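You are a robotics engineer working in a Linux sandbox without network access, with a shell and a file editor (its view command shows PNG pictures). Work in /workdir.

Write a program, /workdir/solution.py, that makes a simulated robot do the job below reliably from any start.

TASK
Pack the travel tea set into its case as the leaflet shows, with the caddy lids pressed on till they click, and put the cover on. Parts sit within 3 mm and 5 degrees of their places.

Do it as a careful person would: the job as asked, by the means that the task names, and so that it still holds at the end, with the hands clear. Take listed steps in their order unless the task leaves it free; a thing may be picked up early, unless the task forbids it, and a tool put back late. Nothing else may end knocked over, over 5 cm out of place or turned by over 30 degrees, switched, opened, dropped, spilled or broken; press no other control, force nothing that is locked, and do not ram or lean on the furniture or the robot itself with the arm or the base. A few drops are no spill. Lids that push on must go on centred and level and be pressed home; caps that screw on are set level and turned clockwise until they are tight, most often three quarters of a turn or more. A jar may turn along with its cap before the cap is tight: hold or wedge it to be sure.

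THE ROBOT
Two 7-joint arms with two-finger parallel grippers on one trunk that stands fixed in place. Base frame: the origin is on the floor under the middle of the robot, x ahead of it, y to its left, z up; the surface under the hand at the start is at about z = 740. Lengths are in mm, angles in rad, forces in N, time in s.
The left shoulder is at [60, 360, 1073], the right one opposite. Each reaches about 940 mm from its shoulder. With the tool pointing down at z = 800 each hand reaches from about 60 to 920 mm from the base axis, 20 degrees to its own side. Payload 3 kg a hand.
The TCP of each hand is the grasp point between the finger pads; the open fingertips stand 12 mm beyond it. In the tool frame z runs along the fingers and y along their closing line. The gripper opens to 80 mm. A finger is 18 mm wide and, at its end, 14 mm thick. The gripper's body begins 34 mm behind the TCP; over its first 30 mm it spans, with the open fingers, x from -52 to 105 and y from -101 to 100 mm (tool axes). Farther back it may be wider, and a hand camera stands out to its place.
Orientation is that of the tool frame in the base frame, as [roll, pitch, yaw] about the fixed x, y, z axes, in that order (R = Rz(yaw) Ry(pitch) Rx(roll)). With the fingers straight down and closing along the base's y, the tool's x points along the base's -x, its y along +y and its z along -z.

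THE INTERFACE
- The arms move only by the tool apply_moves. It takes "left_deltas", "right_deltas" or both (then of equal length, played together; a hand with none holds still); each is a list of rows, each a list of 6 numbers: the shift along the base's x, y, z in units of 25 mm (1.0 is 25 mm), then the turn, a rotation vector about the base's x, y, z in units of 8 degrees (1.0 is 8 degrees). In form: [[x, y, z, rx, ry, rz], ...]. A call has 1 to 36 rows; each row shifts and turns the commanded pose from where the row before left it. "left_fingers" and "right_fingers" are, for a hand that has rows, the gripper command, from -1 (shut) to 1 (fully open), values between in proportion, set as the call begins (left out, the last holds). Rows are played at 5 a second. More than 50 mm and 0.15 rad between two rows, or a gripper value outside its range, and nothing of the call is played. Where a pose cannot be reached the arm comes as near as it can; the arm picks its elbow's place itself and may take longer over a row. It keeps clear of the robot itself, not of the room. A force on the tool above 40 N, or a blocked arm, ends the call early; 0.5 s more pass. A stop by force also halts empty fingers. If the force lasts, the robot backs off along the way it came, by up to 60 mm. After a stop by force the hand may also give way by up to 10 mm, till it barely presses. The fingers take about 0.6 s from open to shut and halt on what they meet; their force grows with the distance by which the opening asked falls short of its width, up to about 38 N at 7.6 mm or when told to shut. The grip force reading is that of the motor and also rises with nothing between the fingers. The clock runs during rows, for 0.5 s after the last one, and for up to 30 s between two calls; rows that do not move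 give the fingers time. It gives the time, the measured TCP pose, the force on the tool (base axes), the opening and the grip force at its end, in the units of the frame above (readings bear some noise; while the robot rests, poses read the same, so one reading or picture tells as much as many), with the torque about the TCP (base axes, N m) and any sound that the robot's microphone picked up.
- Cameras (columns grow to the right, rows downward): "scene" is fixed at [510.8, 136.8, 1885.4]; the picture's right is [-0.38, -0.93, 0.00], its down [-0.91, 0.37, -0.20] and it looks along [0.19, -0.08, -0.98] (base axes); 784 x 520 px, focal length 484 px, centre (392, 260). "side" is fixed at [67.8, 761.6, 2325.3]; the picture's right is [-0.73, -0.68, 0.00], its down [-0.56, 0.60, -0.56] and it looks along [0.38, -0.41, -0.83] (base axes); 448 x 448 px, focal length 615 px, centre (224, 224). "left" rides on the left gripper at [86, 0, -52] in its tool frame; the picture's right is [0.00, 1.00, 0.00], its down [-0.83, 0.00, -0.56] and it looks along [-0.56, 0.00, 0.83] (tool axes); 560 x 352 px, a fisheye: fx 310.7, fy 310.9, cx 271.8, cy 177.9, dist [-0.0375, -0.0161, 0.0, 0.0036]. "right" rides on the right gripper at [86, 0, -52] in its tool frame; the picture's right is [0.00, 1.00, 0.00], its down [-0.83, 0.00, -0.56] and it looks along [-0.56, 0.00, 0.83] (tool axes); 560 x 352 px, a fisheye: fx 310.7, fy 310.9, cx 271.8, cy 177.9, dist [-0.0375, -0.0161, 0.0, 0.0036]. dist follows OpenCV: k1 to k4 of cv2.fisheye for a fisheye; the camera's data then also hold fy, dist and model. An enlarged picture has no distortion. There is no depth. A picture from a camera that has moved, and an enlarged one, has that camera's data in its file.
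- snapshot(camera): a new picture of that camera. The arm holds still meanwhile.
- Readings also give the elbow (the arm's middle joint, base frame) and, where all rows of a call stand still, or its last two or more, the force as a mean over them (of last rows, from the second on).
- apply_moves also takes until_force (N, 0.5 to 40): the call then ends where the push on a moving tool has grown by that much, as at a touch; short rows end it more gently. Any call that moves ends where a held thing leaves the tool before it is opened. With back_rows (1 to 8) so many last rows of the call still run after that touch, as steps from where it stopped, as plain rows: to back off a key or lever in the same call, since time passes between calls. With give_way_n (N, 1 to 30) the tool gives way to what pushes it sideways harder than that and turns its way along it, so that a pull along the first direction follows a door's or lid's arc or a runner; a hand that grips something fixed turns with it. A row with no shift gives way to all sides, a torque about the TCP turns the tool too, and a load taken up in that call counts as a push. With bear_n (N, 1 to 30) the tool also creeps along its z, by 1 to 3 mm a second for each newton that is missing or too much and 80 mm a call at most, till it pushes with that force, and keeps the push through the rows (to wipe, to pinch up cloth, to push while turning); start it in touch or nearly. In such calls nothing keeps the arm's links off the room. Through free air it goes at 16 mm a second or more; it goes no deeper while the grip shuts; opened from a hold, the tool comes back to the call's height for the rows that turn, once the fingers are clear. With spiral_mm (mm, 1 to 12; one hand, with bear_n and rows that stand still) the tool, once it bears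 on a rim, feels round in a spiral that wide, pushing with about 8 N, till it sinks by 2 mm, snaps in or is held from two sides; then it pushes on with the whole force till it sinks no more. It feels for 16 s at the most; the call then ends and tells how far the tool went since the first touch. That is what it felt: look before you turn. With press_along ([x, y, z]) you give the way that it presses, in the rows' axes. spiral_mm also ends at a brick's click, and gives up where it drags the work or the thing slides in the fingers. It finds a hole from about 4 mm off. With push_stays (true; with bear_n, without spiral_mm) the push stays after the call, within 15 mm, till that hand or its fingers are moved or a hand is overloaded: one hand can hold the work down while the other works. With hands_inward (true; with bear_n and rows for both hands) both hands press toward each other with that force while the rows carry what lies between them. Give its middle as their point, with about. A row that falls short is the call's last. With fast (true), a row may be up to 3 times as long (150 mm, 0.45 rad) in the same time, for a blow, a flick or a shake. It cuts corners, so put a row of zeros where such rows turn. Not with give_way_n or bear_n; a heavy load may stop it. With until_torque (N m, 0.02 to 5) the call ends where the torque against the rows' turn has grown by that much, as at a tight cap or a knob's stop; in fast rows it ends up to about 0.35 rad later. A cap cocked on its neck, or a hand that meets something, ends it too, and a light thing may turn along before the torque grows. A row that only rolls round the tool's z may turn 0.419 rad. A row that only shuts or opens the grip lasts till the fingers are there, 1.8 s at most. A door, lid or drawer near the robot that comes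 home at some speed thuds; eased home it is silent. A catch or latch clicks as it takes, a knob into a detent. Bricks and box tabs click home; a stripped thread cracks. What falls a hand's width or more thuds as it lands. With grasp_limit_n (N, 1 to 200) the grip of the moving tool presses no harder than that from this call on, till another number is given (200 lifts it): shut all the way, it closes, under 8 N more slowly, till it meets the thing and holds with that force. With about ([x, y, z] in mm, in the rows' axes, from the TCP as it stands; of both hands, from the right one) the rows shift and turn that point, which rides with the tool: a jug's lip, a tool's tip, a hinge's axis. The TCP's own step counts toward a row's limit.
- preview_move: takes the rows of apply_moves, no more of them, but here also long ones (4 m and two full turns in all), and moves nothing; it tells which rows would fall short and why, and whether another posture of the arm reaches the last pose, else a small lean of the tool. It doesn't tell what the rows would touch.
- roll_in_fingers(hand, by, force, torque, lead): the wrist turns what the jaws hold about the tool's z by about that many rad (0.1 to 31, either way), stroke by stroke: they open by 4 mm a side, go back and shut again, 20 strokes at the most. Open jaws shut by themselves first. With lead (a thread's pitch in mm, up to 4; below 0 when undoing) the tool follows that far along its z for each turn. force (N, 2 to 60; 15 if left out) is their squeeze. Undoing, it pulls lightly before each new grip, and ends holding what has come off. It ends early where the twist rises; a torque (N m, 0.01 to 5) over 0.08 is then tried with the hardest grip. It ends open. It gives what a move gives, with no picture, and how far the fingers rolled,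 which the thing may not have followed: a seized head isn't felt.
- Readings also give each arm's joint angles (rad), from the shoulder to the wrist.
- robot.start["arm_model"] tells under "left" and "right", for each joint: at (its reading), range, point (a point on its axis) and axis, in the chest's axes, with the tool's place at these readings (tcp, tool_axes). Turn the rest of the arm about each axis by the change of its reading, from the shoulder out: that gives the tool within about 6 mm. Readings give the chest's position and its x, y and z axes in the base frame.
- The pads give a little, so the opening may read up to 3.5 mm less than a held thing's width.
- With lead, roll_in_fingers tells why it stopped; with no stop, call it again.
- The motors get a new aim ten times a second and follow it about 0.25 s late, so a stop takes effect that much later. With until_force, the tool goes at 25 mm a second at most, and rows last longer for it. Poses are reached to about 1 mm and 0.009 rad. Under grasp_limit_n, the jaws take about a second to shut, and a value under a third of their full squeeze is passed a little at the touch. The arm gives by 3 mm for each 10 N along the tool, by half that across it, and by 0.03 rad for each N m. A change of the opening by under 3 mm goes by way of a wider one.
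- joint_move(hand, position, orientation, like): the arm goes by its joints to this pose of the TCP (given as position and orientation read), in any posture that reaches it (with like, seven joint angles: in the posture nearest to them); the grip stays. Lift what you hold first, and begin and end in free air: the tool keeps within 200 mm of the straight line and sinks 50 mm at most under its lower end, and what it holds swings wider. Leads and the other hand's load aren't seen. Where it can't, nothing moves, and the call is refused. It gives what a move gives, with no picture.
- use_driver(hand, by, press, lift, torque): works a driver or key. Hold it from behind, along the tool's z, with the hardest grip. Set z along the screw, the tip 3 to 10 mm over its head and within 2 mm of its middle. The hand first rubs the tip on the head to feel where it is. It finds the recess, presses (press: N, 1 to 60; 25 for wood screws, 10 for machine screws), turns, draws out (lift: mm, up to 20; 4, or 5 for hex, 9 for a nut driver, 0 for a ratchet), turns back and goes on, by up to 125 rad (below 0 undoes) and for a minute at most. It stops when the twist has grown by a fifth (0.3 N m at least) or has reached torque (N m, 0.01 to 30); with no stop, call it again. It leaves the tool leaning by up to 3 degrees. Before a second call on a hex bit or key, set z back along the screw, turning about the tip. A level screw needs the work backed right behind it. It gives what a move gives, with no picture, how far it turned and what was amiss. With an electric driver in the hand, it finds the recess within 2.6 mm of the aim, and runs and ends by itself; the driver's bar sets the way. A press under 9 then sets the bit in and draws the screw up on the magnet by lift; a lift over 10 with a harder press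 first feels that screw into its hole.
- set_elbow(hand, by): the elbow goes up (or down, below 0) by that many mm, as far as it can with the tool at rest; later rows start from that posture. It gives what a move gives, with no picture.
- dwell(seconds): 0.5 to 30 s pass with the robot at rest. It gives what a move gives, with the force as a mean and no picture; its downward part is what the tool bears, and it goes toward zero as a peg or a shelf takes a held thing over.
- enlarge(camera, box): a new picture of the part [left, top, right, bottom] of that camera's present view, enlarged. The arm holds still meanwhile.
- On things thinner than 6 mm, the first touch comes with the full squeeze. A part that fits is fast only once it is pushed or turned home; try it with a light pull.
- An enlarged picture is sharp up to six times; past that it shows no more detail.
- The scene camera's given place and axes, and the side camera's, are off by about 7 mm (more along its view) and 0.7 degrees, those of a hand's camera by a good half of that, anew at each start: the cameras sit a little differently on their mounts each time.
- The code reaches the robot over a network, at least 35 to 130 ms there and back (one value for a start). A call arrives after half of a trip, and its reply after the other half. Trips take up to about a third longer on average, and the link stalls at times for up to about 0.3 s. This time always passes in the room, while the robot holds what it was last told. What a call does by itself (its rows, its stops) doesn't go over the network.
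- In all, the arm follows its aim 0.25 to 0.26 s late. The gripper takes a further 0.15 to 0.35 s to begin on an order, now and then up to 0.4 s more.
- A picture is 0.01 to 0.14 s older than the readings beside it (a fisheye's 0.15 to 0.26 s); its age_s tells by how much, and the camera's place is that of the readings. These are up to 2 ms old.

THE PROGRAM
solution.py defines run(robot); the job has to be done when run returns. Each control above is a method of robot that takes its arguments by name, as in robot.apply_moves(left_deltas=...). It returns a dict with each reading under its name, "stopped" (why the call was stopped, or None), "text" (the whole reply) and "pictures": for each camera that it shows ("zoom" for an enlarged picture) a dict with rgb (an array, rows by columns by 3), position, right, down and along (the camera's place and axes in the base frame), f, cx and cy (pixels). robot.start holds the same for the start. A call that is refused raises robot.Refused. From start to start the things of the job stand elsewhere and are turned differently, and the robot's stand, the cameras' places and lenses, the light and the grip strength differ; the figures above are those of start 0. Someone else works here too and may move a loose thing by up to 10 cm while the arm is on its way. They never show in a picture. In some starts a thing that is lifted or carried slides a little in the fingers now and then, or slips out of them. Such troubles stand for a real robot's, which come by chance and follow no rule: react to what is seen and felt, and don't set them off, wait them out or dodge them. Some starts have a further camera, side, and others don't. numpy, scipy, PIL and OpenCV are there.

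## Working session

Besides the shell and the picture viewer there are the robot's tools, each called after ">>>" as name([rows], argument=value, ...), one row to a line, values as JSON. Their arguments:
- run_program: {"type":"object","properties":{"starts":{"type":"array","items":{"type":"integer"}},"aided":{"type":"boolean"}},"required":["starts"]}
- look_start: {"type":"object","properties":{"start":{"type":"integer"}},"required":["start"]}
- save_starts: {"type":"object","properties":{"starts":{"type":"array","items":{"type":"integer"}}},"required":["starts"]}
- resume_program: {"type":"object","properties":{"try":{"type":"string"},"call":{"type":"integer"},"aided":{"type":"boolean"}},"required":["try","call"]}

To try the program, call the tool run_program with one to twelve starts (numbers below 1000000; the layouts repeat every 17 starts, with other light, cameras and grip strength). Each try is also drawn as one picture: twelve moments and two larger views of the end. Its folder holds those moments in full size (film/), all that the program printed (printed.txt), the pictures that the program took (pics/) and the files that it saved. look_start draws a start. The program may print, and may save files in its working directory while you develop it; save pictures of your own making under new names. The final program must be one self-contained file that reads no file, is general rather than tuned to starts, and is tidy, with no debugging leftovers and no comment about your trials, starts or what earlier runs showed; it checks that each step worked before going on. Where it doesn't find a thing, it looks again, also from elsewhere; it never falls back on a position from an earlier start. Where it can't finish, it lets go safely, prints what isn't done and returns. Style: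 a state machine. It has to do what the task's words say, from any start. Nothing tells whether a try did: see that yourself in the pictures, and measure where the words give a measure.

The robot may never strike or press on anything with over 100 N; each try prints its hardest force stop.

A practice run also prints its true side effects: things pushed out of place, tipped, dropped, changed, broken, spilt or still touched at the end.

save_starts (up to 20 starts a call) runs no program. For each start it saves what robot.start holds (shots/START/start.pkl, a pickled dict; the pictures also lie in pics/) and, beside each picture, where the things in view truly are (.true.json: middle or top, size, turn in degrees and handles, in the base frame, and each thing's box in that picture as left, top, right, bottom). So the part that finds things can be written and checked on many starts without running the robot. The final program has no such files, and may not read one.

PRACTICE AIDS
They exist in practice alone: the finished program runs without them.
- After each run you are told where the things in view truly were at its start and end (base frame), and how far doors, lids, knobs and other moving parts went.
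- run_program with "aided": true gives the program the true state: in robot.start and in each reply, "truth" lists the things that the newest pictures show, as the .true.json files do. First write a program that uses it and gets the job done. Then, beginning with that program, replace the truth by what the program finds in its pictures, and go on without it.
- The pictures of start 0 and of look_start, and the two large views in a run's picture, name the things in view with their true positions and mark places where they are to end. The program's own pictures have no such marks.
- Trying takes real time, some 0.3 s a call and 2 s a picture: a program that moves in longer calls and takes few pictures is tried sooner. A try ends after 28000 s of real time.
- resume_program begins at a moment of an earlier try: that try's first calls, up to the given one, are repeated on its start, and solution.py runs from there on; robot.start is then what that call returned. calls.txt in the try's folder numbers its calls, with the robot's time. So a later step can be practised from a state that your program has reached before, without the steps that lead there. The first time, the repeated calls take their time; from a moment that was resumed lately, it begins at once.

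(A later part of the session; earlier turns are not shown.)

```bash
cd /workdir && for s in 17 20 25 26; do echo "== $s"; grep -E '^##|DROPPED|FOUND|  plan .*(lean[1-9]|PUSH|HOOK)' runs/024_start$s/log.txt | grep -vE 'dropped on purpose| short ' | sed -E 's/site\[[^]]*\]//; s/ grasp\[.*//; s/ cpu.*//; s/  +/ /g; s/\.[0-9]+ /& /g; s/([0-9]{2,})\.[0-9]*/\1/g; s/  +/ /g' | cut -c1-110; done
```

```text
== 17
 DROPPED cup 4 12
 FOUND e066_cup -> [706 145 758] lean66 m0.76
 plan right cup at[706 130 752] to[715 164 752] lean66>66 cost-1.8 PUSH
 FOUND e093_cup -> [710 174 758] lean67 m0.74
 plan left cup at[710 159 752] to[683 136 743] lean67>13 cost5.2 LIFT
 FOUND e124_cup -> [683 135 756] lean0 m0.67
## lower cup 1 [-0.1 -0.4 0. ] 0.0 82 0.71
 DROPPED cup 10 19
 DROPPED cup 13 20
 FOUND e201_cup -> [732 -23 783] lean1 m0.67
 plan right cup at[733 -23 767] to[731 -22 758] lean1>0 cost0.1 LIFT
== 20
## lower cup 1 [-0.4 1.3 0. ] 0.0 89 0.75
 DROPPED cup 4 16
 FOUND e079_cup -> [736 118 756] lean0 m0.68
## lower cup 2 [-0.5 -0.1 0. ] 0.0 59 0.76
 DROPPED cup 12 23
 FOUND e126_cup -> [646 18 758 ] lean66 m0.75
 plan left cup at[661 16 751] to[661 211 743] lean66>13 cost4.2 LIFT
 FOUND e156_cup -> [661 211 756] lean0 m0.70
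 DROPPED cup 12 21
 DROPPED cup 22 26
 FOUND e222_cup -> [708 -94 774] lean1 m0.75
 FOUND e228_cup -> [716 -26 783] lean0 m0.72
 plan right cup at[708 -95 758] to[708 -92 758] lean1>0 cost0.1 LIFT
 DROPPED cup 3 7
 FOUND e256_cup -> [709 -91 775] lean2 m0.75
 FOUND e262_cup -> [716 -26 783] lean1 m0.76
 plan right cup at[710 -90 759] to[708 -92 758] lean2>0 cost0.1 LIFT
 DROPPED cup 3 7
 FOUND e291_cup -> [710 -93 774] lean2 m0.77
 FOUND e297_cup -> [716 -26 783] lean0 m0.74
 plan right cup at[710 -93 758] to[708 -92 758] lean2>0 cost0.1 LIFT
## lower cup 3 [-0.5 0.2 0. ] 0.0 0.1 0.81
 DROPPED cup 5 10
 FOUND e344_cup -> [724 40 783] lean1 m0.74
 plan left cup at[724 40 767] to[723 38 767] lean1>0 cost1.1 LIFT
 DROPPED cup 4 8
 FOUND e370_cup -> [724 39 783] lean0 m0.67
## upper cup 1 [0.2 0.9 0. ] 0.0 -0.1 0.83
## upper cup 2 [-0.4 0.1 0. ] 0.0 67 0.78
 DROPPED cup 4 17
 FOUND e441_cup -> [732 105 756] lean0 m0.72
== 25
 DROPPED cup 3 12
 FOUND e064_cup -> [708 121 756] lean0 m0.75
## lower cup 1 [0.9 0.1 0. ] 0.0 15 0.75
 DROPPED cup 12 16
 FOUND e110_cup -> [656 -33 774] lean1 m0.72
 plan left cup at[656 -33 758] to[656 -33 758] lean1>0 cost0.1 LIFT
## lower cup 2 [-0.4 0.1 0. ] 0.0 82 0.8
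 DROPPED cup 14 22
 FOUND e152_cup -> [661 -96 782] lean35 m0.83
 plan left cup at[661 -87 769] to[685 165 740] lean35>1 cost2.3 LIFT
 plan left cup at[685 168 740] to[661 -99 758] lean1>0 cost0.1 LIFT
## lower cup 3 [-1.2 -0.2 0. ] 0.0 -7.6 0.79
 DROPPED cup 3 21
 FOUND e208_cup -> [727 305 756] lean0 m0.80
 DROPPED cup 14 20
## spiral at 7.3
## spiral at 7.6
 FOUND e286_cup -> [629 349 756] lean0 m0.82
## spiral at 7.0
 DROPPED cup 3 8
 FOUND e332_cup -> [653 34 792] lean1 m0.71
 plan right cup at[653 34 776] to[652 32 767] lean1>0 cost1.1 LIFT
## spiral at 8.7
 DROPPED cup 4 8
 FOUND e377_cup -> [653 31 792] lean1 m0.72
 plan right cup at[653 31 776] to[652 32 767] lean1>0 cost1.1 LIFT
## spiral at 9.5
== 26
 DROPPED cup 5 11
 FOUND e063_cup -> [685 33 782] lean36 m0.90
 plan left cup at[684 43 769] to[660 140 740] lean36>3 cost2.1 LIFT
 FOUND e091_cup -> [659 141 755] lean0 m0.78
## lower cup 1 [0.7 0.8 0. ] 0.0 75 0.82
 DROPPED cup 12 19
 FOUND e131_cup -> [691 -35 774] lean1 m0.69
 plan left cup at[691 -34 758] to[691 -35 758] lean1>0 cost0.1 LIFT
## lower cup 2 [ 0.2 -0. 0. ] 0.0 22 0.8
 DROPPED cup 13 23
 DROPPED cup 3 20
 FOUND e206_cup -> [762 152 756] lean1 m0.77
 DROPPED cup 3 19
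 FOUND e248_cup -> [761 149 756] lean1 m0.76
 DROPPED cup 6 19
 FOUND e288_cup -> [741 70 792] lean1 m0.77
 plan left cup at[741 70 776] to[ 698 -101 758] lean1>0 cost0.3 LIFT
 DROPPED cup 4 15
 FOUND e329_cup -> [734 8.6 788] lean25 m0.84
 plan left cup at[727 7.8 774] to[ 698 -101 758] lean25>0 cost1.5 LIFT
 DROPPED cup 13 24
 FOUND e368_cup -> [715 -85 794] lean66 m0.78
 plan right cup at[709 -71 788] to[657 185 743] lean66>17 cost4.3 LIFT
 FOUND e410_cup -> [656 186 756] lean0 m0.74
 DROPPED cup 4 26
```

```bash
cd /workdir && ls && wc -l src/* && cat mk.sh && free -m && nproc
```

```text
__pycache__
dev
mk.sh
pics
runs
shots
solution.py
src
src_018
src_021
start0
tmp
   447 src/a_shapes.py
   262 src/b_vision.py
   234 src/c_search.py
   227 src/d_robot.py
   251 src/e_plan.py
   736 src/f_job.py
  2157 total
#!/bin/bash
cd /workdir; cat src/*.py ${1:+dev/$1.py} ${2:+dev/$2.py} > solution.py; python -m py_compile solution.py && wc -l solution.py
               total        used        free      shared  buff/cache   available
Mem:            3987         410        3310          13         538        3576
Swap:              0           0           0
2
```

```bash
cd /workdir && cat src/a_shapes.py src/b_vision.py
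```

```text
"""Packs the travel tea set into its case in the leaflet's order and puts the cover on.

Lengths are in mm and angles in rad. A pose is a 4 x 4 matrix in the base frame.
Every thing has a 3-D model that is fitted to the edges in the pictures.
"""
from dataclasses import dataclass
from enum import Enum, auto
from functools import cached_property
from itertools import islice

import cv2
import numpy as np
from scipy.optimize import least_squares, linear_sum_assignment
from scipy.spatial.transform import Rotation

DEG = np.pi / 180
UP = np.array([0.0, 0.0, 1.0])


# ---------------------------------------------------------------- poses

def rot(vector):
    return Rotation.from_rotvec(vector).as_matrix()


def rotvec(matrix):
    return Rotation.from_matrix(matrix).as_rotvec()


def make_pose(position=(0, 0, 0), matrix=np.eye(3)):
    pose = np.eye(4)
    pose[:3, :3], pose[:3, 3] = matrix, position
    return pose


def upright(x, y, z, yaw=0.0):
    return make_pose((x, y, z), rot(UP * yaw))


def shifted(pose, shift):
    return make_pose(pose[:3, 3] + shift, pose[:3, :3])


def nudged(pose, step):
    """The pose shifted by step[:3] and turned about its own origin by step[3:] (base axes)."""
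    return make_pose(pose[:3, 3] + step[:3], rot(step[3:]) @ pose[:3, :3])


def difference(pose, origin):
    """The step that nudges origin onto pose."""
    return np.r_[pose[:3, 3] - origin[:3, 3], rotvec(pose[:3, :3] @ origin[:3, :3].T)]


def inverse(pose):
    return np.linalg.inv(pose)


def carry(pose, points):
    return points @ pose[:3, :3].T + pose[:3, 3]


def norm(vectors):
    return np.linalg.norm(vectors, axis=-1)


def unit(vectors):
    return vectors / (norm(vectors)[..., None] + 1e-12)


def wrap(angle, period=2 * np.pi):
    return (angle + period / 2) % period - period / 2


def yaw_of(pose):
    return np.arctan2(pose[1, 0] - pose[0, 1], pose[0, 0] + pose[1, 1])


def lean_of(pose):
    return np.arccos(np.clip(pose[2, 2], -1, 1))


def heading(angle):
    return np.stack([np.cos(angle), np.sin(angle), np.zeros_like(angle)], -1)


def along(corners, spacing):
    """Evenly spread points on a polyline, with their tangents."""
    corners = np.asarray(corners, float)
    points, tangents = [], []
    for a, b in zip(corners[:-1], corners[1:]):
        count = max(1, round(norm(b - a) / spacing))
        points.append(a + (np.arange(count)[:, None] + 0.5) / count * (b - a))
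        tangents.append(np.tile(unit(b - a), (count, 1)))
    return np.vstack(points), np.vstack(tangents)


def joined(pairs):
    return tuple(np.vstack(column) for column in zip(*pairs))


def circle(x, y, z, radius, spacing):
    angle = np.linspace(0, 2 * np.pi, max(12, round(2 * np.pi * radius / spacing)), endpoint=False)
    return radius * heading(angle) + (x, y, z), heading(angle + np.pi / 2)


def rectangle(x0, x1, y0, y1, z, spacing):
    return along([(x0, y0, z), (x1, y0, z), (x1, y1, z), (x0, y1, z), (x0, y0, z)], spacing)


# ---------------------------------------------------------------- solids
# A solid gives its signed distance, points on its skin, and the edges seen from an eye point.

class Section:
    """A polygon with a table of its signed distances."""
    CELL, MARGIN = 0.25, 6.0

    def __init__(self, corners):
        self.corners = np.array(corners, float)
        self.low = self.corners.min(0) - self.MARGIN
        self.high = self.corners.max(0) + self.MARGIN
        columns, rows = np.rint((self.high - self.low) / self.CELL).astype(int) + 1
        mask = np.zeros((rows, columns), np.uint8)
        cv2.fillPoly(mask, [np.rint((self.corners - self.low) / self.CELL).astype(np.int32)], 1)
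        outside, inside = (cv2.distanceTransform(m, cv2.DIST_L2, 5) for m in (1 - mask, mask))
        self.table = (outside - np.maximum(inside - 1, 0)) * self.CELL

    def distance(self, a, b):
        ca, cb = np.clip(a, self.low[0], self.high[0]), np.clip(b, self.low[1], self.high[1])
        rows = np.rint((cb - self.low[1]) / self.CELL).astype(int)
        columns = np.rint((ca - self.low[0]) / self.CELL).astype(int)
        return self.table[rows, columns] + np.maximum(abs(a - ca), abs(b - cb))


class Lathe:
    """A profile of (radius, height) turned about z; it starts and ends on the axis, from below."""

    def __init__(self, profile, creases):
        self.profile, self.creases = np.array(profile, float), creases
        self.section = Section(np.vstack([self.profile, self.profile[::-1] * (-1, 1)]))
        self.normals = unit(np.diff(self.profile, axis=0))[:, ::-1] * (1, -1)

    def distance(self, points):
        return self.section.distance(np.hypot(points[..., 0], points[..., 1]), points[..., 2])

    def skin(self, spacing):
        rings = np.vstack([along(self.profile, spacing)[0], self.profile[1:-1]])
        return np.vstack([circle(0, 0, z, r, spacing)[0] for r, z in rings])

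    def edges(self, eye):
        found = []
        for i, (r, z) in enumerate(self.profile[1:-1], 1):
            points, tangents = circle(0, 0, z, r, 2.5)
            sight = eye - points
            outward = (sight[:, :2] * points[:, :2]).sum(1) / r
            below, above = (nr * outward + nz * sight[:, 2] > 0 for nr, nz in self.normals[i - 1:i + 1])
            keep = (below != above) | (below & (i in self.creases))
            found.append((points[keep], tangents[keep]))
        for (r0, z0), (r1, z1), (nr, nz) in zip(self.profile, self.profile[1:], self.normals):
            cosine = (nr * r0 + nz * (z0 - eye[2])) / (nr * np.hypot(eye[0], eye[1]) + 1e-9)
            if abs(cosine) < 1 and abs(z1 - z0) > 2.5:
                for angle in np.arctan2(eye[1], eye[0]) + np.arccos(cosine) * np.array([-1, 1]):
                    found.append(along([r0 * heading(angle) + UP * z0, r1 * heading(angle) + UP * z1], 2.5))
        return joined(found)


class LippedLathe(Lathe):
    """A lathe whose rim is drawn out to a pouring lip toward +x."""

    def _drawn_out(self, points, sign=1):
        angle = np.arctan2(points[..., 1], points[..., 0])
        share = np.clip(1 + (points[..., 2] - self.profile[:, 1].max()) / 18, 0, 1)
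        return points + sign * (4.1 * share * np.exp(-(angle / 0.19) ** 2))[..., None] * heading(angle)

    def distance(self, points):
        return super().distance(self._drawn_out(points, -1))

    def skin(self, spacing):
        return self._drawn_out(super().skin(spacing))

    def edges(self, eye):
        points, tangents = super().edges(eye)
        return self._drawn_out(points), unit(self._drawn_out(points + 0.1 * tangents) - self._drawn_out(points))


class Tube:
    """A round bar along knots of (x, z, radius) in the plane y = 0."""

    def __init__(self, knots, has_mouth=False):
        self.knots, self.has_mouth = np.array([(x, 0, z, r) for x, z, r in knots], float), has_mouth

    def distance(self, points):
        nearest = np.inf
        for a, b in zip(self.knots, self.knots[1:]):
            run = b[:3] - a[:3]
            share = np.clip((points - a[:3]) @ run / (run @ run), 0, 1)
            gap = norm(points - a[:3] - share[..., None] * run) - a[3] - share * (b[3] - a[3])
            nearest = np.minimum(nearest, gap)
        return nearest

    def skin(self, spacing):
        spine, tangents = along(self.knots, spacing)
        across = np.cross(unit(tangents[:, :3]), (0, 1, 0))
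        angles = np.arange(0, 2 * np.pi, min(spacing / self.knots[:, 3].max(), 1.0))
        return np.vstack([spine[:, :3] + spine[:, 3:] * (np.cos(a) * across + (0, np.sin(a), 0)) for a in angles])

    def edges(self, eye):
        spine, tangents = along(self.knots, 2.0)
        middle, radius, tangents = spine[:, :3], spine[:, 3:], unit(tangents[:, :3])
        side = np.cross(tangents, unit(eye - middle))
        keep = norm(side) > 0.4
        flanks = [((middle + sign * radius * unit(side))[keep], tangents[keep]) for sign in (-1, 1)]
        axes = np.array([np.cross((0, 1, 0), tangents[-1]), (0, 1, 0), tangents[-1]])
        mouth, run = circle(0, 0, 0, radius[-1, 0], 2.0)
        return joined(flanks + [(self.knots[-1, :3] + mouth @ axes, run @ axes)] * self.has_mouth)


class Bar:
    """A section of (y, z) drawn out along x."""

    def __init__(self, corners, half_length, creases):
        self.section, self.half = Section(corners), half_length
        self.ring = np.array(corners + corners[:1], float)
        lines = [along([(-half_length, *corners[i]), (half_length, *corners[i])], 5.0) for i in creases]
        ends = [along(np.c_[np.full(len(self.ring), x), self.ring], 2.0) for x in (-half_length, half_length)]
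        self.lines = joined(lines + ends)

    def distance(self, points):
        return np.maximum(self.section.distance(points[..., 1], points[..., 2]), abs(points[..., 0]) - self.half)

    def skin(self, spacing):
        ring = np.vstack([along(self.ring, spacing)[0], self.ring])
        places = np.linspace(-self.half, self.half, round(2 * self.half / spacing) + 1)
        return np.vstack([np.c_[np.full(len(ring), x), ring] for x in places])

    def edges(self, eye):
        return self.lines


class Block:
    """A box between two corners, with the edges that are to be looked for."""

    def __init__(self, low, high, lines=(np.empty((0, 3)), np.empty((0, 3)))):
        self.low, self.high, self.lines = np.minimum(low, high), np.maximum(low, high), lines

    def distance(self, points):
        return np.maximum(self.low - points, points - self.high).max(-1)

    def skin(self, spacing):
        ticks = [np.linspace(a, b, int(np.ceil((b - a) / spacing)) + 1) for a, b in zip(self.low, self.high)]
        faces = [[t[[0, -1]] if i == k else t for i, t in enumerate(ticks)] for k in range(3)]
        return np.vstack([np.stack(np.meshgrid(*face), -1).reshape(-1, 3) for face in faces])

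    def edges(self, eye):
        return self.lines


class Hood(Block):
    """A box that is open below."""

    def skin(self, spacing):
        points = super().skin(spacing)
        return points[(points[:, 2] > self.low[2]) | (abs(points[:, :2]) == self.high[:2]).any(1)]


# ---------------------------------------------------------------- the tea set

CASE_TOP, CASE_RIM, POCKET_FLOOR, SLOT_FLOOR, COVER_TOP = 36.0, 26.0, 18.0, 29.0, 80.5
POCKETS = {"cup 1": (-98, -56, 22), "cup 2": (-32, -56, 22), "cup 3": (34, -56, 22),
           "blue": (103, -50, 23), "red": (103, 50, 23), "pitcher": (34, 50, 28), "teapot": (-66, 50, 33)}
SCOOP_SLOT, TEAPOT_SLOT = (-86, 26, -20, 10), (-126, -6, 41, 59)


def depth_in_pockets(points):
    """How far points of the case's frame lie inside the outline of a pocket (below 0: outside all)."""
    x, y = points[..., 0], points[..., 1]
    depths = [r - np.hypot(x - px, y - py) for px, py, r in POCKETS.values()]
    depths += [np.minimum.reduce([x - x0, x1 - x, y - y0, y1 - y]) for x0, x1, y0, y1 in (SCOOP_SLOT, TEAPOT_SLOT)]
    return np.max(depths, 0)


class Insert(Block):
    """The case's cork insert with its pockets."""

    def __init__(self):
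        outlines = [circle(x, y, CASE_TOP, r, 5.0) for x, y, r in POCKETS.values()]
        outlines += [rectangle(*box, CASE_TOP, 5.0) for box in (SCOOP_SLOT, TEAPOT_SLOT, (-135, 135, -90, 90))]
        points, tangents = joined(outlines)
        keep = depth_in_pockets(points) < 0.1
        super().__init__((-135, -90, POCKET_FLOOR), (135, 90, CASE_TOP), (points[keep], tangents[keep]))

    def distance(self, points):
        return np.maximum(super().distance(points), depth_in_pockets(points))

    def skin(self, spacing):
        points = super().skin(spacing)
        return points[depth_in_pockets(points) < 0]


@dataclass(eq=False)
class Kind:
    """A sort of thing. Its frame stands in the middle of its foot, z up."""
    name: str
    colour: str
    solids: list
    period: float = 0.0     # the turn about z after which it looks the same; 0 for a round thing
    rims: tuple = ()        # (radius, height) of the circles that it shows from above
    width: float = 0.0      # between the pads
    grips: tuple = ()       # (height of the fingertips, offset of the pads from its axis, cost)
    mouth: tuple = ()       # (radius, height) of the opening by which it can be drawn along the table
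    spread: float = 5.0     # by how much the fingers open to leave it
    across: bool = False    # the pads must close along its y
    squeeze: float = 20.0
    hold: tuple = (0, 0, 0, 0)      # x, y, z and turn of the frame in which the grips are given

    def distance(self, points):
        return np.min([solid.distance(points) for solid in self.solids], 0)

    def edges(self, eye):
        return joined([solid.edges(eye) for solid in self.solids])

    @cached_property
    def body(self):
        """The kind without handle or spout."""
        return Kind(self.name, self.colour, self.solids[:1], self.period if self.period < 6 else 0.0)

    @cached_property
    def resting(self):
        """For each lean in degrees, the lean at which it comes to rest when it is let go on the table."""
        leans, skin = np.arange(181), self.body.skin - self.body.skin.mean(0)
        heights = -(np.outer(np.cos(leans * DEG), skin[:, 2]) + np.outer(np.sin(leans * DEG), skin[:, 0])).min(1)
        for _ in range(90):
            near = np.clip(leans[:, None] + (0, -2, 2), 0, 180)
            leans = near[np.arange(181), heights[near].argmin(1)]
        return leans

    @cached_property
    def fine_skin(self):
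        return np.vstack([solid.skin(1.3) for solid in self.solids])

    @cached_property
    def skin(self):
        spacing = 4.0 if self.radius < 100 else 12.0
        return np.vstack([solid.skin(spacing) for solid in self.solids])

    @cached_property
    def radius(self):
        return max(norm(solid.skin(6.0)[:, :2]).max() for solid in self.solids)

    @cached_property
    def height(self):
        return max(solid.skin(6.0)[:, 2].max() for solid in self.solids)


def caddy(colour):
    body = Lathe([(0, 0), (20, 0), (22, 2), (22, 50), (20, 50), (20, 57.3), (18.4, 59), (0, 59)], (4,))
    return Kind(colour + " caddy", colour, [body], rims=((20, 57.3),), width=44,
                grips=((30, 0, 0), (37, 0, 1)))


CASE = Kind("case", "cork", [Insert(), Block((-141, -96, 0), (141, 96, POCKET_FLOOR))]
            + [Block((x, -96, 0), (x * 141 / 135, 96, CASE_RIM)) for x in (-135, 135)]
            + [Block((-141, y, 0), (141, y * 96 / 90, CASE_RIM)) for y in (-90, 90)], 2 * np.pi,
            width=25, grips=((24, 0, 0), (28, 0, 2)), spread=15.0, across=True, squeeze=30.0,
            hold=(1, -56, 0, np.pi / 2))
COVER = Kind("cover", "wood", [
    Hood((-141, -96, 0), (141, 96, COVER_TOP), joined(
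        [rectangle(-141, 141, -96, 96, z, 7.0) for z in (0, COVER_TOP)]
        + [along([(x, y, 0), (x, y, COVER_TOP)], 7.0) for x in (-141, 141) for y in (-96, 96)])),
    Tube([(-50, COVER_TOP, 6), (-50, 98, 6), (-46.5, 106.5, 6), (-38, 110, 6),
          (38, 110, 6), (46.5, 106.5, 6), (50, 98, 6), (50, COVER_TOP, 6)])],
< truncated lines 371-394 >
..., 3.5)], True)],
    2 * np.pi, rims=((21.5, 49.2),), width=64, squeeze=30.0,
    grips=((22.5, 0, 0), (25, 0, 1), (22.5, 5, 1.5), (27, 0, 3), (13, 0, 0), (13, 6, 1)), mouth=(21.4, 49.1))
STRAINER = Kind("strainer", "steel", [
    Lathe([(0, 0), (14.5, 0), (23, 13), (23, 17.6), (28.7, 17.6), (28.7, 26.6), (21, 26.6), (21, 14), (13.4, 2.4),
           (0, 2.4)], (4, 5, 6, 8))],
    rims=((28.7, 26.6), (21, 26.6)), width=57.6, grips=((16, 0, 0), (19.5, 0, 1)), mouth=(21.0, 26.6))
INFUSER = Kind("infuser", "steel", [
    Lathe([(0, 0), (16.5, 0), (20, 5), (20, 34.3), (24.1, 34.3), (24.1, 43.3), (17.8, 43.3), (17.8, 2), (0, 2)],
          (4, 5, 6))],
    rims=((24.1, 43.3), (17.8, 43.3)), width=48.2, grips=((35.5, 0, 0), (37, 0, 1)), mouth=(17.8, 43.3))
TEAPOT_LID = Kind("teapot lid", "green", [
    Lathe([(0, 0), (15, 0), (16.5, 2), (16.5, 6), (24.3, 6), (24.3, 8.8), (6, 14.5), (7, 17), (7, 24.4), (5.8, 25.6),
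           (0, 25.6)], ())],
    rims=((24.3, 7.5),), width=14, grips=((16.5, 0, 0), (18, 0, 1)))


@dataclass(eq=False)
class Thing:
    kind: Kind
    pose: np.ndarray
    match: float = 0.0      # the share of its edges that the last fit found
    edges_seen: int = 0     # how many points of its edges that fit had in view

    @property
    def position(self):
        return self.pose[:3, 3]

    @property
    def middle(self):
        return carry(self.pose, UP * self.kind.height / 2)

    @property
    def toppled(self):
        return lean_of(self.pose) > 25 * DEG

    def distance(self, points):
        return self.kind.distance(carry(inverse(self.pose), points))

    def skin(self):
        return carry(self.pose, self.kind.skin)


def fingers(opening):
    """Both fingers in the tool frame, each as a pad and two steps of its shank."""
    half = opening / 2
    steps = ((9, 0, 14.5, 12, -6), (10, 0, 21, -6, -14), (11, 0, 26.5, -14, -34))
    return [Block((-x, side * (half + inner), z0), (x, side * (half + outer), z1))
            for side in (-1, 1) for x, inner, outer, z0, z1 in steps]


HAND_BODY = [Block((-19, -103, -34), (19, 103, -60)), Block((-26, -103, -60), (26, 103, -105)),
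             Block((-52, -17, -43), (-27, 17, -86)), Block((26, -16, -70), (76, 16, -100)),
             Block((74, -16, -46), (109, 16, -85)), Block((-48, -48, -105), (48, 48, -200))]


# ---------------------------------------------------------------- pictures

def sample(image, pixels):
    """Bilinear values of an image at an array of pixels."""
    flat = pixels.reshape(-1, 2).astype(np.float32)
    grid = np.pad(flat, ((0, -len(flat) % 1000 or 1000), (0, 0))).reshape(-1, 1000, 2)
    values = cv2.remap(image, grid, None, cv2.INTER_LINEAR, borderMode=cv2.BORDER_REPLICATE)
    return values.reshape(-1, *image.shape[2:])[:len(flat)].reshape(*pixels.shape[:-1], *image.shape[2:])


class Lens:
    """A camera's place and projection, with the correction (shift, turn) of its mount."""

    def __init__(self, data, mount):
        self.data = data
        u, _, vt = np.linalg.svd(np.array([data["right"], data["down"], data["along"]]))
        self.given_axes = u @ vt
        self.centre = np.array([data["cx"], data["cy"]]) - 0.5
        self.size = np.array(data["rgb"].shape[1::-1])
        self.remount(mount)

    def remount(self, mount):
        self.axes = rot(mount[3:]) @ self.given_axes
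        self.eye = self.data["position"] + mount[:3] @ self.given_axes

    def project(self, points):
        local = (points - self.eye) @ self.axes.T
        if self.data.get("model") != "fisheye":
            return self.centre + self.data["f"] * local[..., :2] / np.maximum(local[..., 2:], 1.0)
        angle = np.arctan2(norm(local[..., :2]), local[..., 2])
        bent = angle * (1 + sum(k * angle ** (2 * i + 2) for i, k in enumerate(self.data["dist"])))
        return self.centre + unit(local[..., :2]) * bent[..., None] * (self.data["f"], self.data["fy"])

    def pixels_per_mm(self, point):
        return self.data["f"] / max((point - self.eye) @ self.axes[2], 20.0)

    def covers(self, pixels, border=3):
        return ((pixels > border) & (pixels < self.size - 1 - border)).all(-1)


class View(Lens):
    """An undistorted picture. blockers are things of the robot that hide parts of it."""
    FAINT = 7.0     # an edge of this many grey levels counts half

    def __init__(self, data, mount, blockers=()):
        super().__init__(data, mount)
        self.blockers, self.image, self.levels = list(blockers), data["rgb"].astype(np.float32), {}

    @cached_property
    def smooth(self):
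        return cv2.GaussianBlur(self.image, (0, 0), 0.7)

    def edge_field(self, blur):
        blur = max(0.8, round(blur * 2) / 2)
        if blur not in self.levels:
            self.levels[blur] = edge_field(self.image, blur)
        return self.levels[blur]

    def painted(self, pixels, radius):
        """A mask of the picture that is set within the radius of the pixels."""
        mask = np.ones(self.image.shape[:2], np.uint8)
        mask[tuple(np.rint(pixels[self.covers(pixels, 0)]).astype(int).T[::-1])] = 0
        return cv2.distanceTransform(mask, cv2.DIST_L2, 3) <= radius

    def on_plane(self, pixels, z):
        rays = np.concatenate([(pixels - self.centre) / self.data["f"], np.ones_like(pixels[..., :1])], -1) @ self.axes
        return self.eye + rays * ((z - self.eye[2]) / np.minimum(rays[..., 2:], -1e-3))

    def visible(self, points, owner, others):
        """Which points of the owner lie in the picture with nothing in front of them."""
        seen = self.covers(self.project(points))
        sight = unit(self.eye - points)
        for thing in [owner, *others, *self.blockers]:
            size = np.hypot(thing.kind.radius, thing.kind.height / 2) + 2
            ahead = ((thing.middle - points) * sight).sum(1)
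            near = seen & (ahead > -size) & (norm(thing.middle - points - ahead[:, None] * sight) < size)
            if near.any():
                steps = np.maximum(ahead[near, None] + np.linspace(-size, size, 48), 1.0)
                steps = np.minimum(steps, norm(self.eye - points[near])[:, None])
                depth = thing.distance(points[near, None] + steps[..., None] * sight[near, None]).min(1)
                seen[near] = depth > (-0.3 if thing is owner else 0.7)
        return seen

    def outline(self, thing, others):
        """The thing's visible edges: points in its own frame, their pixels and their normals."""
        points, tangents = thing.kind.edges(carry(inverse(thing.pose), self.eye))
        keep = self.visible(carry(thing.pose, points), thing, others)
        points, tangents = points[keep], tangents[keep]
        pixels = self.project(carry(thing.pose, points))
        run = unit(self.project(carry(thing.pose, points + 0.2 * tangents)) - pixels)
        return points, pixels, run[:, ::-1] * (-1, 1)

    def nearest_edges(self, pixels, normals, reach):
        """For each pixel, the way along its normal to the best edge within reach, and that edge's contrast."""
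        ticks = np.arange(-round(2 * reach) - 3, round(2 * reach) + 4) / 2
        colours = sample(self.smooth, pixels[:, None] + ticks[:, None] * normals[:, None])
        contrast = norm(colours[:, 4:] - colours[:, :-4])
        before, here, after, ticks = contrast[:, :-2], contrast[:, 1:-1], contrast[:, 2:], ticks[3:-3]
        merit = np.sqrt(here) * ((here >= before) & (here > after)) / (1 + (ticks / reach) ** 2)
        best = np.arange(len(pixels)), merit.argmax(1)
        bend = np.minimum(before[best] - 2 * here[best] + after[best], -1e-6)
        way = ticks[best[1]] + np.clip(0.25 * (before[best] - after[best]) / bend, -0.25, 0.25)
        return way, here[best] * (merit[best] > 0)


def edge_field(image, blur):
    """Per pixel, the doubled direction of the colour gradient; its length nears 1 on a clear edge."""
    smooth = cv2.GaussianBlur(image, (0, 0), blur)
    gx, gy = (cv2.Sobel(smooth, cv2.CV_32F, i, 1 - i, scale=blur / 3.2) for i in (1, 0))
    xx, yy, xy = ((a * b).sum(2) for a, b in ((gx, gx), (gy, gy), (gx, gy)))
    return np.dstack([xx - yy, 2 * xy]) / (xx + yy + 3 * (2 * View.FAINT) ** 2)[..., None]


def doubled(normals):
    return np.stack([normals[..., 0] ** 2 - normals[..., 1] ** 2, 2 * normals[..., 0] * normals[..., 1]], -1)


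# ---------------------------------------------------------------- fitting models to pictures

def slide(thing, view, others, reach, cell, axes=np.eye(3)[:2]):
    """Shifts the thing over a grid along two axes to where its edges agree best. Returns the agreement."""
    points, pixels, normals = view.outline(thing, others)
    thing.match, thing.edges_seen = 0.0, len(points)
    if len(points) < 12:
        return 0.0
    world = carry(thing.pose, points)
    ticks = np.arange(-reach, reach + cell / 2, cell)
    shifts = np.stack(np.meshgrid(ticks, ticks), -1).reshape(-1, 2)
    slopes = np.stack([view.project(world + axis) - pixels for axis in axes])
    edges = view.edge_field(0.6 * cell * view.pixels_per_mm(thing.middle))
    agreement = (sample(edges, pixels + np.tensordot(shifts, slopes, 1)) * doubled(normals)).sum(2).mean(1)
    thing.pose, thing.match = shifted(thing.pose, shifts[agreement.argmax()] @ axes), agreement.max()
    return thing.match


def likeliest(trials):
    """The trial with the most edges found, less a price for those missed."""
    price = 0.55 * max(trial.match for trial in trials)
    return max(trials, key=lambda trial: trial.edges_seen * (trial.match - price))


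def swivel(thing, view, others, turns, reach, cell):
    """Like slide, trying each of the turns about the thing's axis as well."""
    trials = [Thing(thing.kind, thing.pose @ upright(0, 0, 0, turn)) for turn in turns]
    for trial in trials:
        slide(trial, view, others, reach, cell)
    thing.pose = likeliest(trials).pose


STANDING = np.array([20, 20, 0.001, 1e-5, 1e-5, 0.3])
FREE = np.array([20, 20, 20, 0.3, 0.3, 0.3])


def fit(thing, views, others, slack=STANDING, reaches=(2.0, 1.2, 0.7, 0.5)):
    """Refines the thing's pose on the edges of the views and sets its match.

    slack is how far it may shift along and turn about the base axes for the price of one misfit edge.
    """
    pivot = make_pose(UP * thing.kind.height / 2)
    start, step = thing.pose @ pivot, np.zeros(6)
    probes = np.diag([0.1, 0.1, 0.1, 0.002, 0.002, 0.002])

    def placed(change):
        return nudged(start, change) @ inverse(pivot)

    for reach in reaches:
        rows, misses, weights = [], [], []
        for view in views:
            scale = view.pixels_per_mm(thing.middle)
            points, pixels, normals = view.outline(thing, others)
            way, contrast = view.nearest_edges(pixels, normals, max(reach * scale, 1.5))
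            slopes = [((view.project(carry(placed(step + p), points)) - pixels) * normals).sum(1) / p.sum()
                      for p in probes]
            spread = max(0.25 * reach * scale, 0.45)
            rows.append(np.stack(slopes, 1) / spread)
            misses.append(way / spread)
            weights.append(contrast ** 2 / (contrast ** 2 + View.FAINT ** 2))
        rows, misses, weights = np.vstack(rows), np.concatenate(misses), np.concatenate(weights)
        thing.edges_seen = len(misses)
        if len(misses) < 12:
            thing.match = 0.0
            return 0.0
        stiffness = np.diag(1 / np.asarray(slack, float) ** 2)
        if not thing.kind.period:
            stiffness[3:, 3:] += 1e8 * np.outer(thing.pose[:3, 2], thing.pose[:3, 2])
        change = np.zeros(6)
        for _ in range(6):
            trust = weights / (1 + (misses - rows @ change) ** 2)
            change = np.linalg.solve(rows.T * trust @ rows + stiffness, rows.T * trust @ misses - stiffness @ step)
        step += change
        thing.pose = placed(step)
    thing.match = float(np.mean(weights * (abs(misses - rows @ change) < 2)))
    return thing.match


def fit_from(starts, kind, views, others, slack):
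    """The best of the fits from several poses."""
    trials = [Thing(kind, pose) for pose in starts]
    for trial in trials:
        fit(trial, views, others, slack)
    return likeliest(trials)


def fit_well(thing, views, others, slack=STANDING):
    """Like fit; the scoop is jolted as well, since one of its parallel edges is easily taken for another."""
    fit(thing, views, others, slack)
    jolts = [(8, 0, 0, 0), (0, 3, 0, 0), (0, 0, 0, 0.055), (0, 1.5, 0, 0.03), (0, 1.5, 0, -0.03)]
    jolts += [(0, 0, 3, 0)] * (slack is FREE)
    for _ in range(3 if thing.kind is SCOOP else 0):
        starts = [thing.pose @ upright(*np.multiply(jolt, sign)) for jolt in jolts for sign in (-1, 1)]
        best = fit_from(starts, SCOOP, views, others, slack)
        if best.match < thing.match + 0.02:
            break
        thing.pose, thing.match, thing.edges_seen = best.pose, best.match, best.edges_seen
    return thing.match


def orient(thing, view, others, reach):
    """Finds a round thing, and the way that its spout or lip points."""
    if slide(thing, view, others, reach, 1.0) < 0.25:
        return
    slack, first = np.array([20, 20, 2, 1e-5, 1e-5, 0.3]), Thing(thing.kind, thing.pose)
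    fit(first, [view], others, slack)
    swivel(first, view, others, np.arange(0, 360, 3) * DEG, 0, 1.2)
    second = Thing(thing.kind, first.pose)
    swivel(second, view, others, np.arange(168, 193, 3) * DEG, 0, 1.2)
    best = fit_from([first.pose, second.pose], thing.kind, [view], others, slack)
    thing.pose = make_pose(thing.position, best.pose[:3, :3])


def calibrate(views, case, others, mount, case_slack):
    """Finds the correction of one camera's mount, and refines the case's pose, from its views of the case.

    Returns the correction and the misfit that is left, in pixels.
    """
    marks = []
    for view in views:
        seen = Thing(CASE, case.pose)
        swivel(seen, view, others, np.arange(-4.5, 4.6, 1.5) * DEG, 48, 3.0)
        if fit(seen, [view], others, FREE, (5, 3, 2, 1.2, 0.8, 0.8)) < 0.6:
            return mount, np.inf
        points, pixels, normals = view.outline(seen, others)
        way, contrast = view.nearest_edges(pixels, normals, 1.5)
        good = (contrast > 2 * View.FAINT) & (abs(way) < 1)
        marks.append((view, points[good], (pixels + way[:, None] * normals)[good], normals[good]))
    slack = np.r_[5, 5, 5, np.full(3, 0.5 * DEG), case_slack]

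    def misses(x):
        pose, found = nudged(case.pose, x[6:] * slack[6:]), []
        for view, points, pixels, normals in marks:
            view.remount(x[:6] * slack[:6])
            found.append(((view.project(carry(pose, points)) - pixels) * normals).sum(1))
        return np.concatenate([*found, x * 0.7])

    best = least_squares(misses, np.zeros(12))
    left = misses(best.x)[:-12]
    if norm(best.x[:6]) > 7:
        return mount, np.inf
    case.pose = nudged(case.pose, best.x[6:] * slack[6:])
    return best.x[:6] * slack[:6], float(np.sqrt(np.mean(left ** 2)))
```

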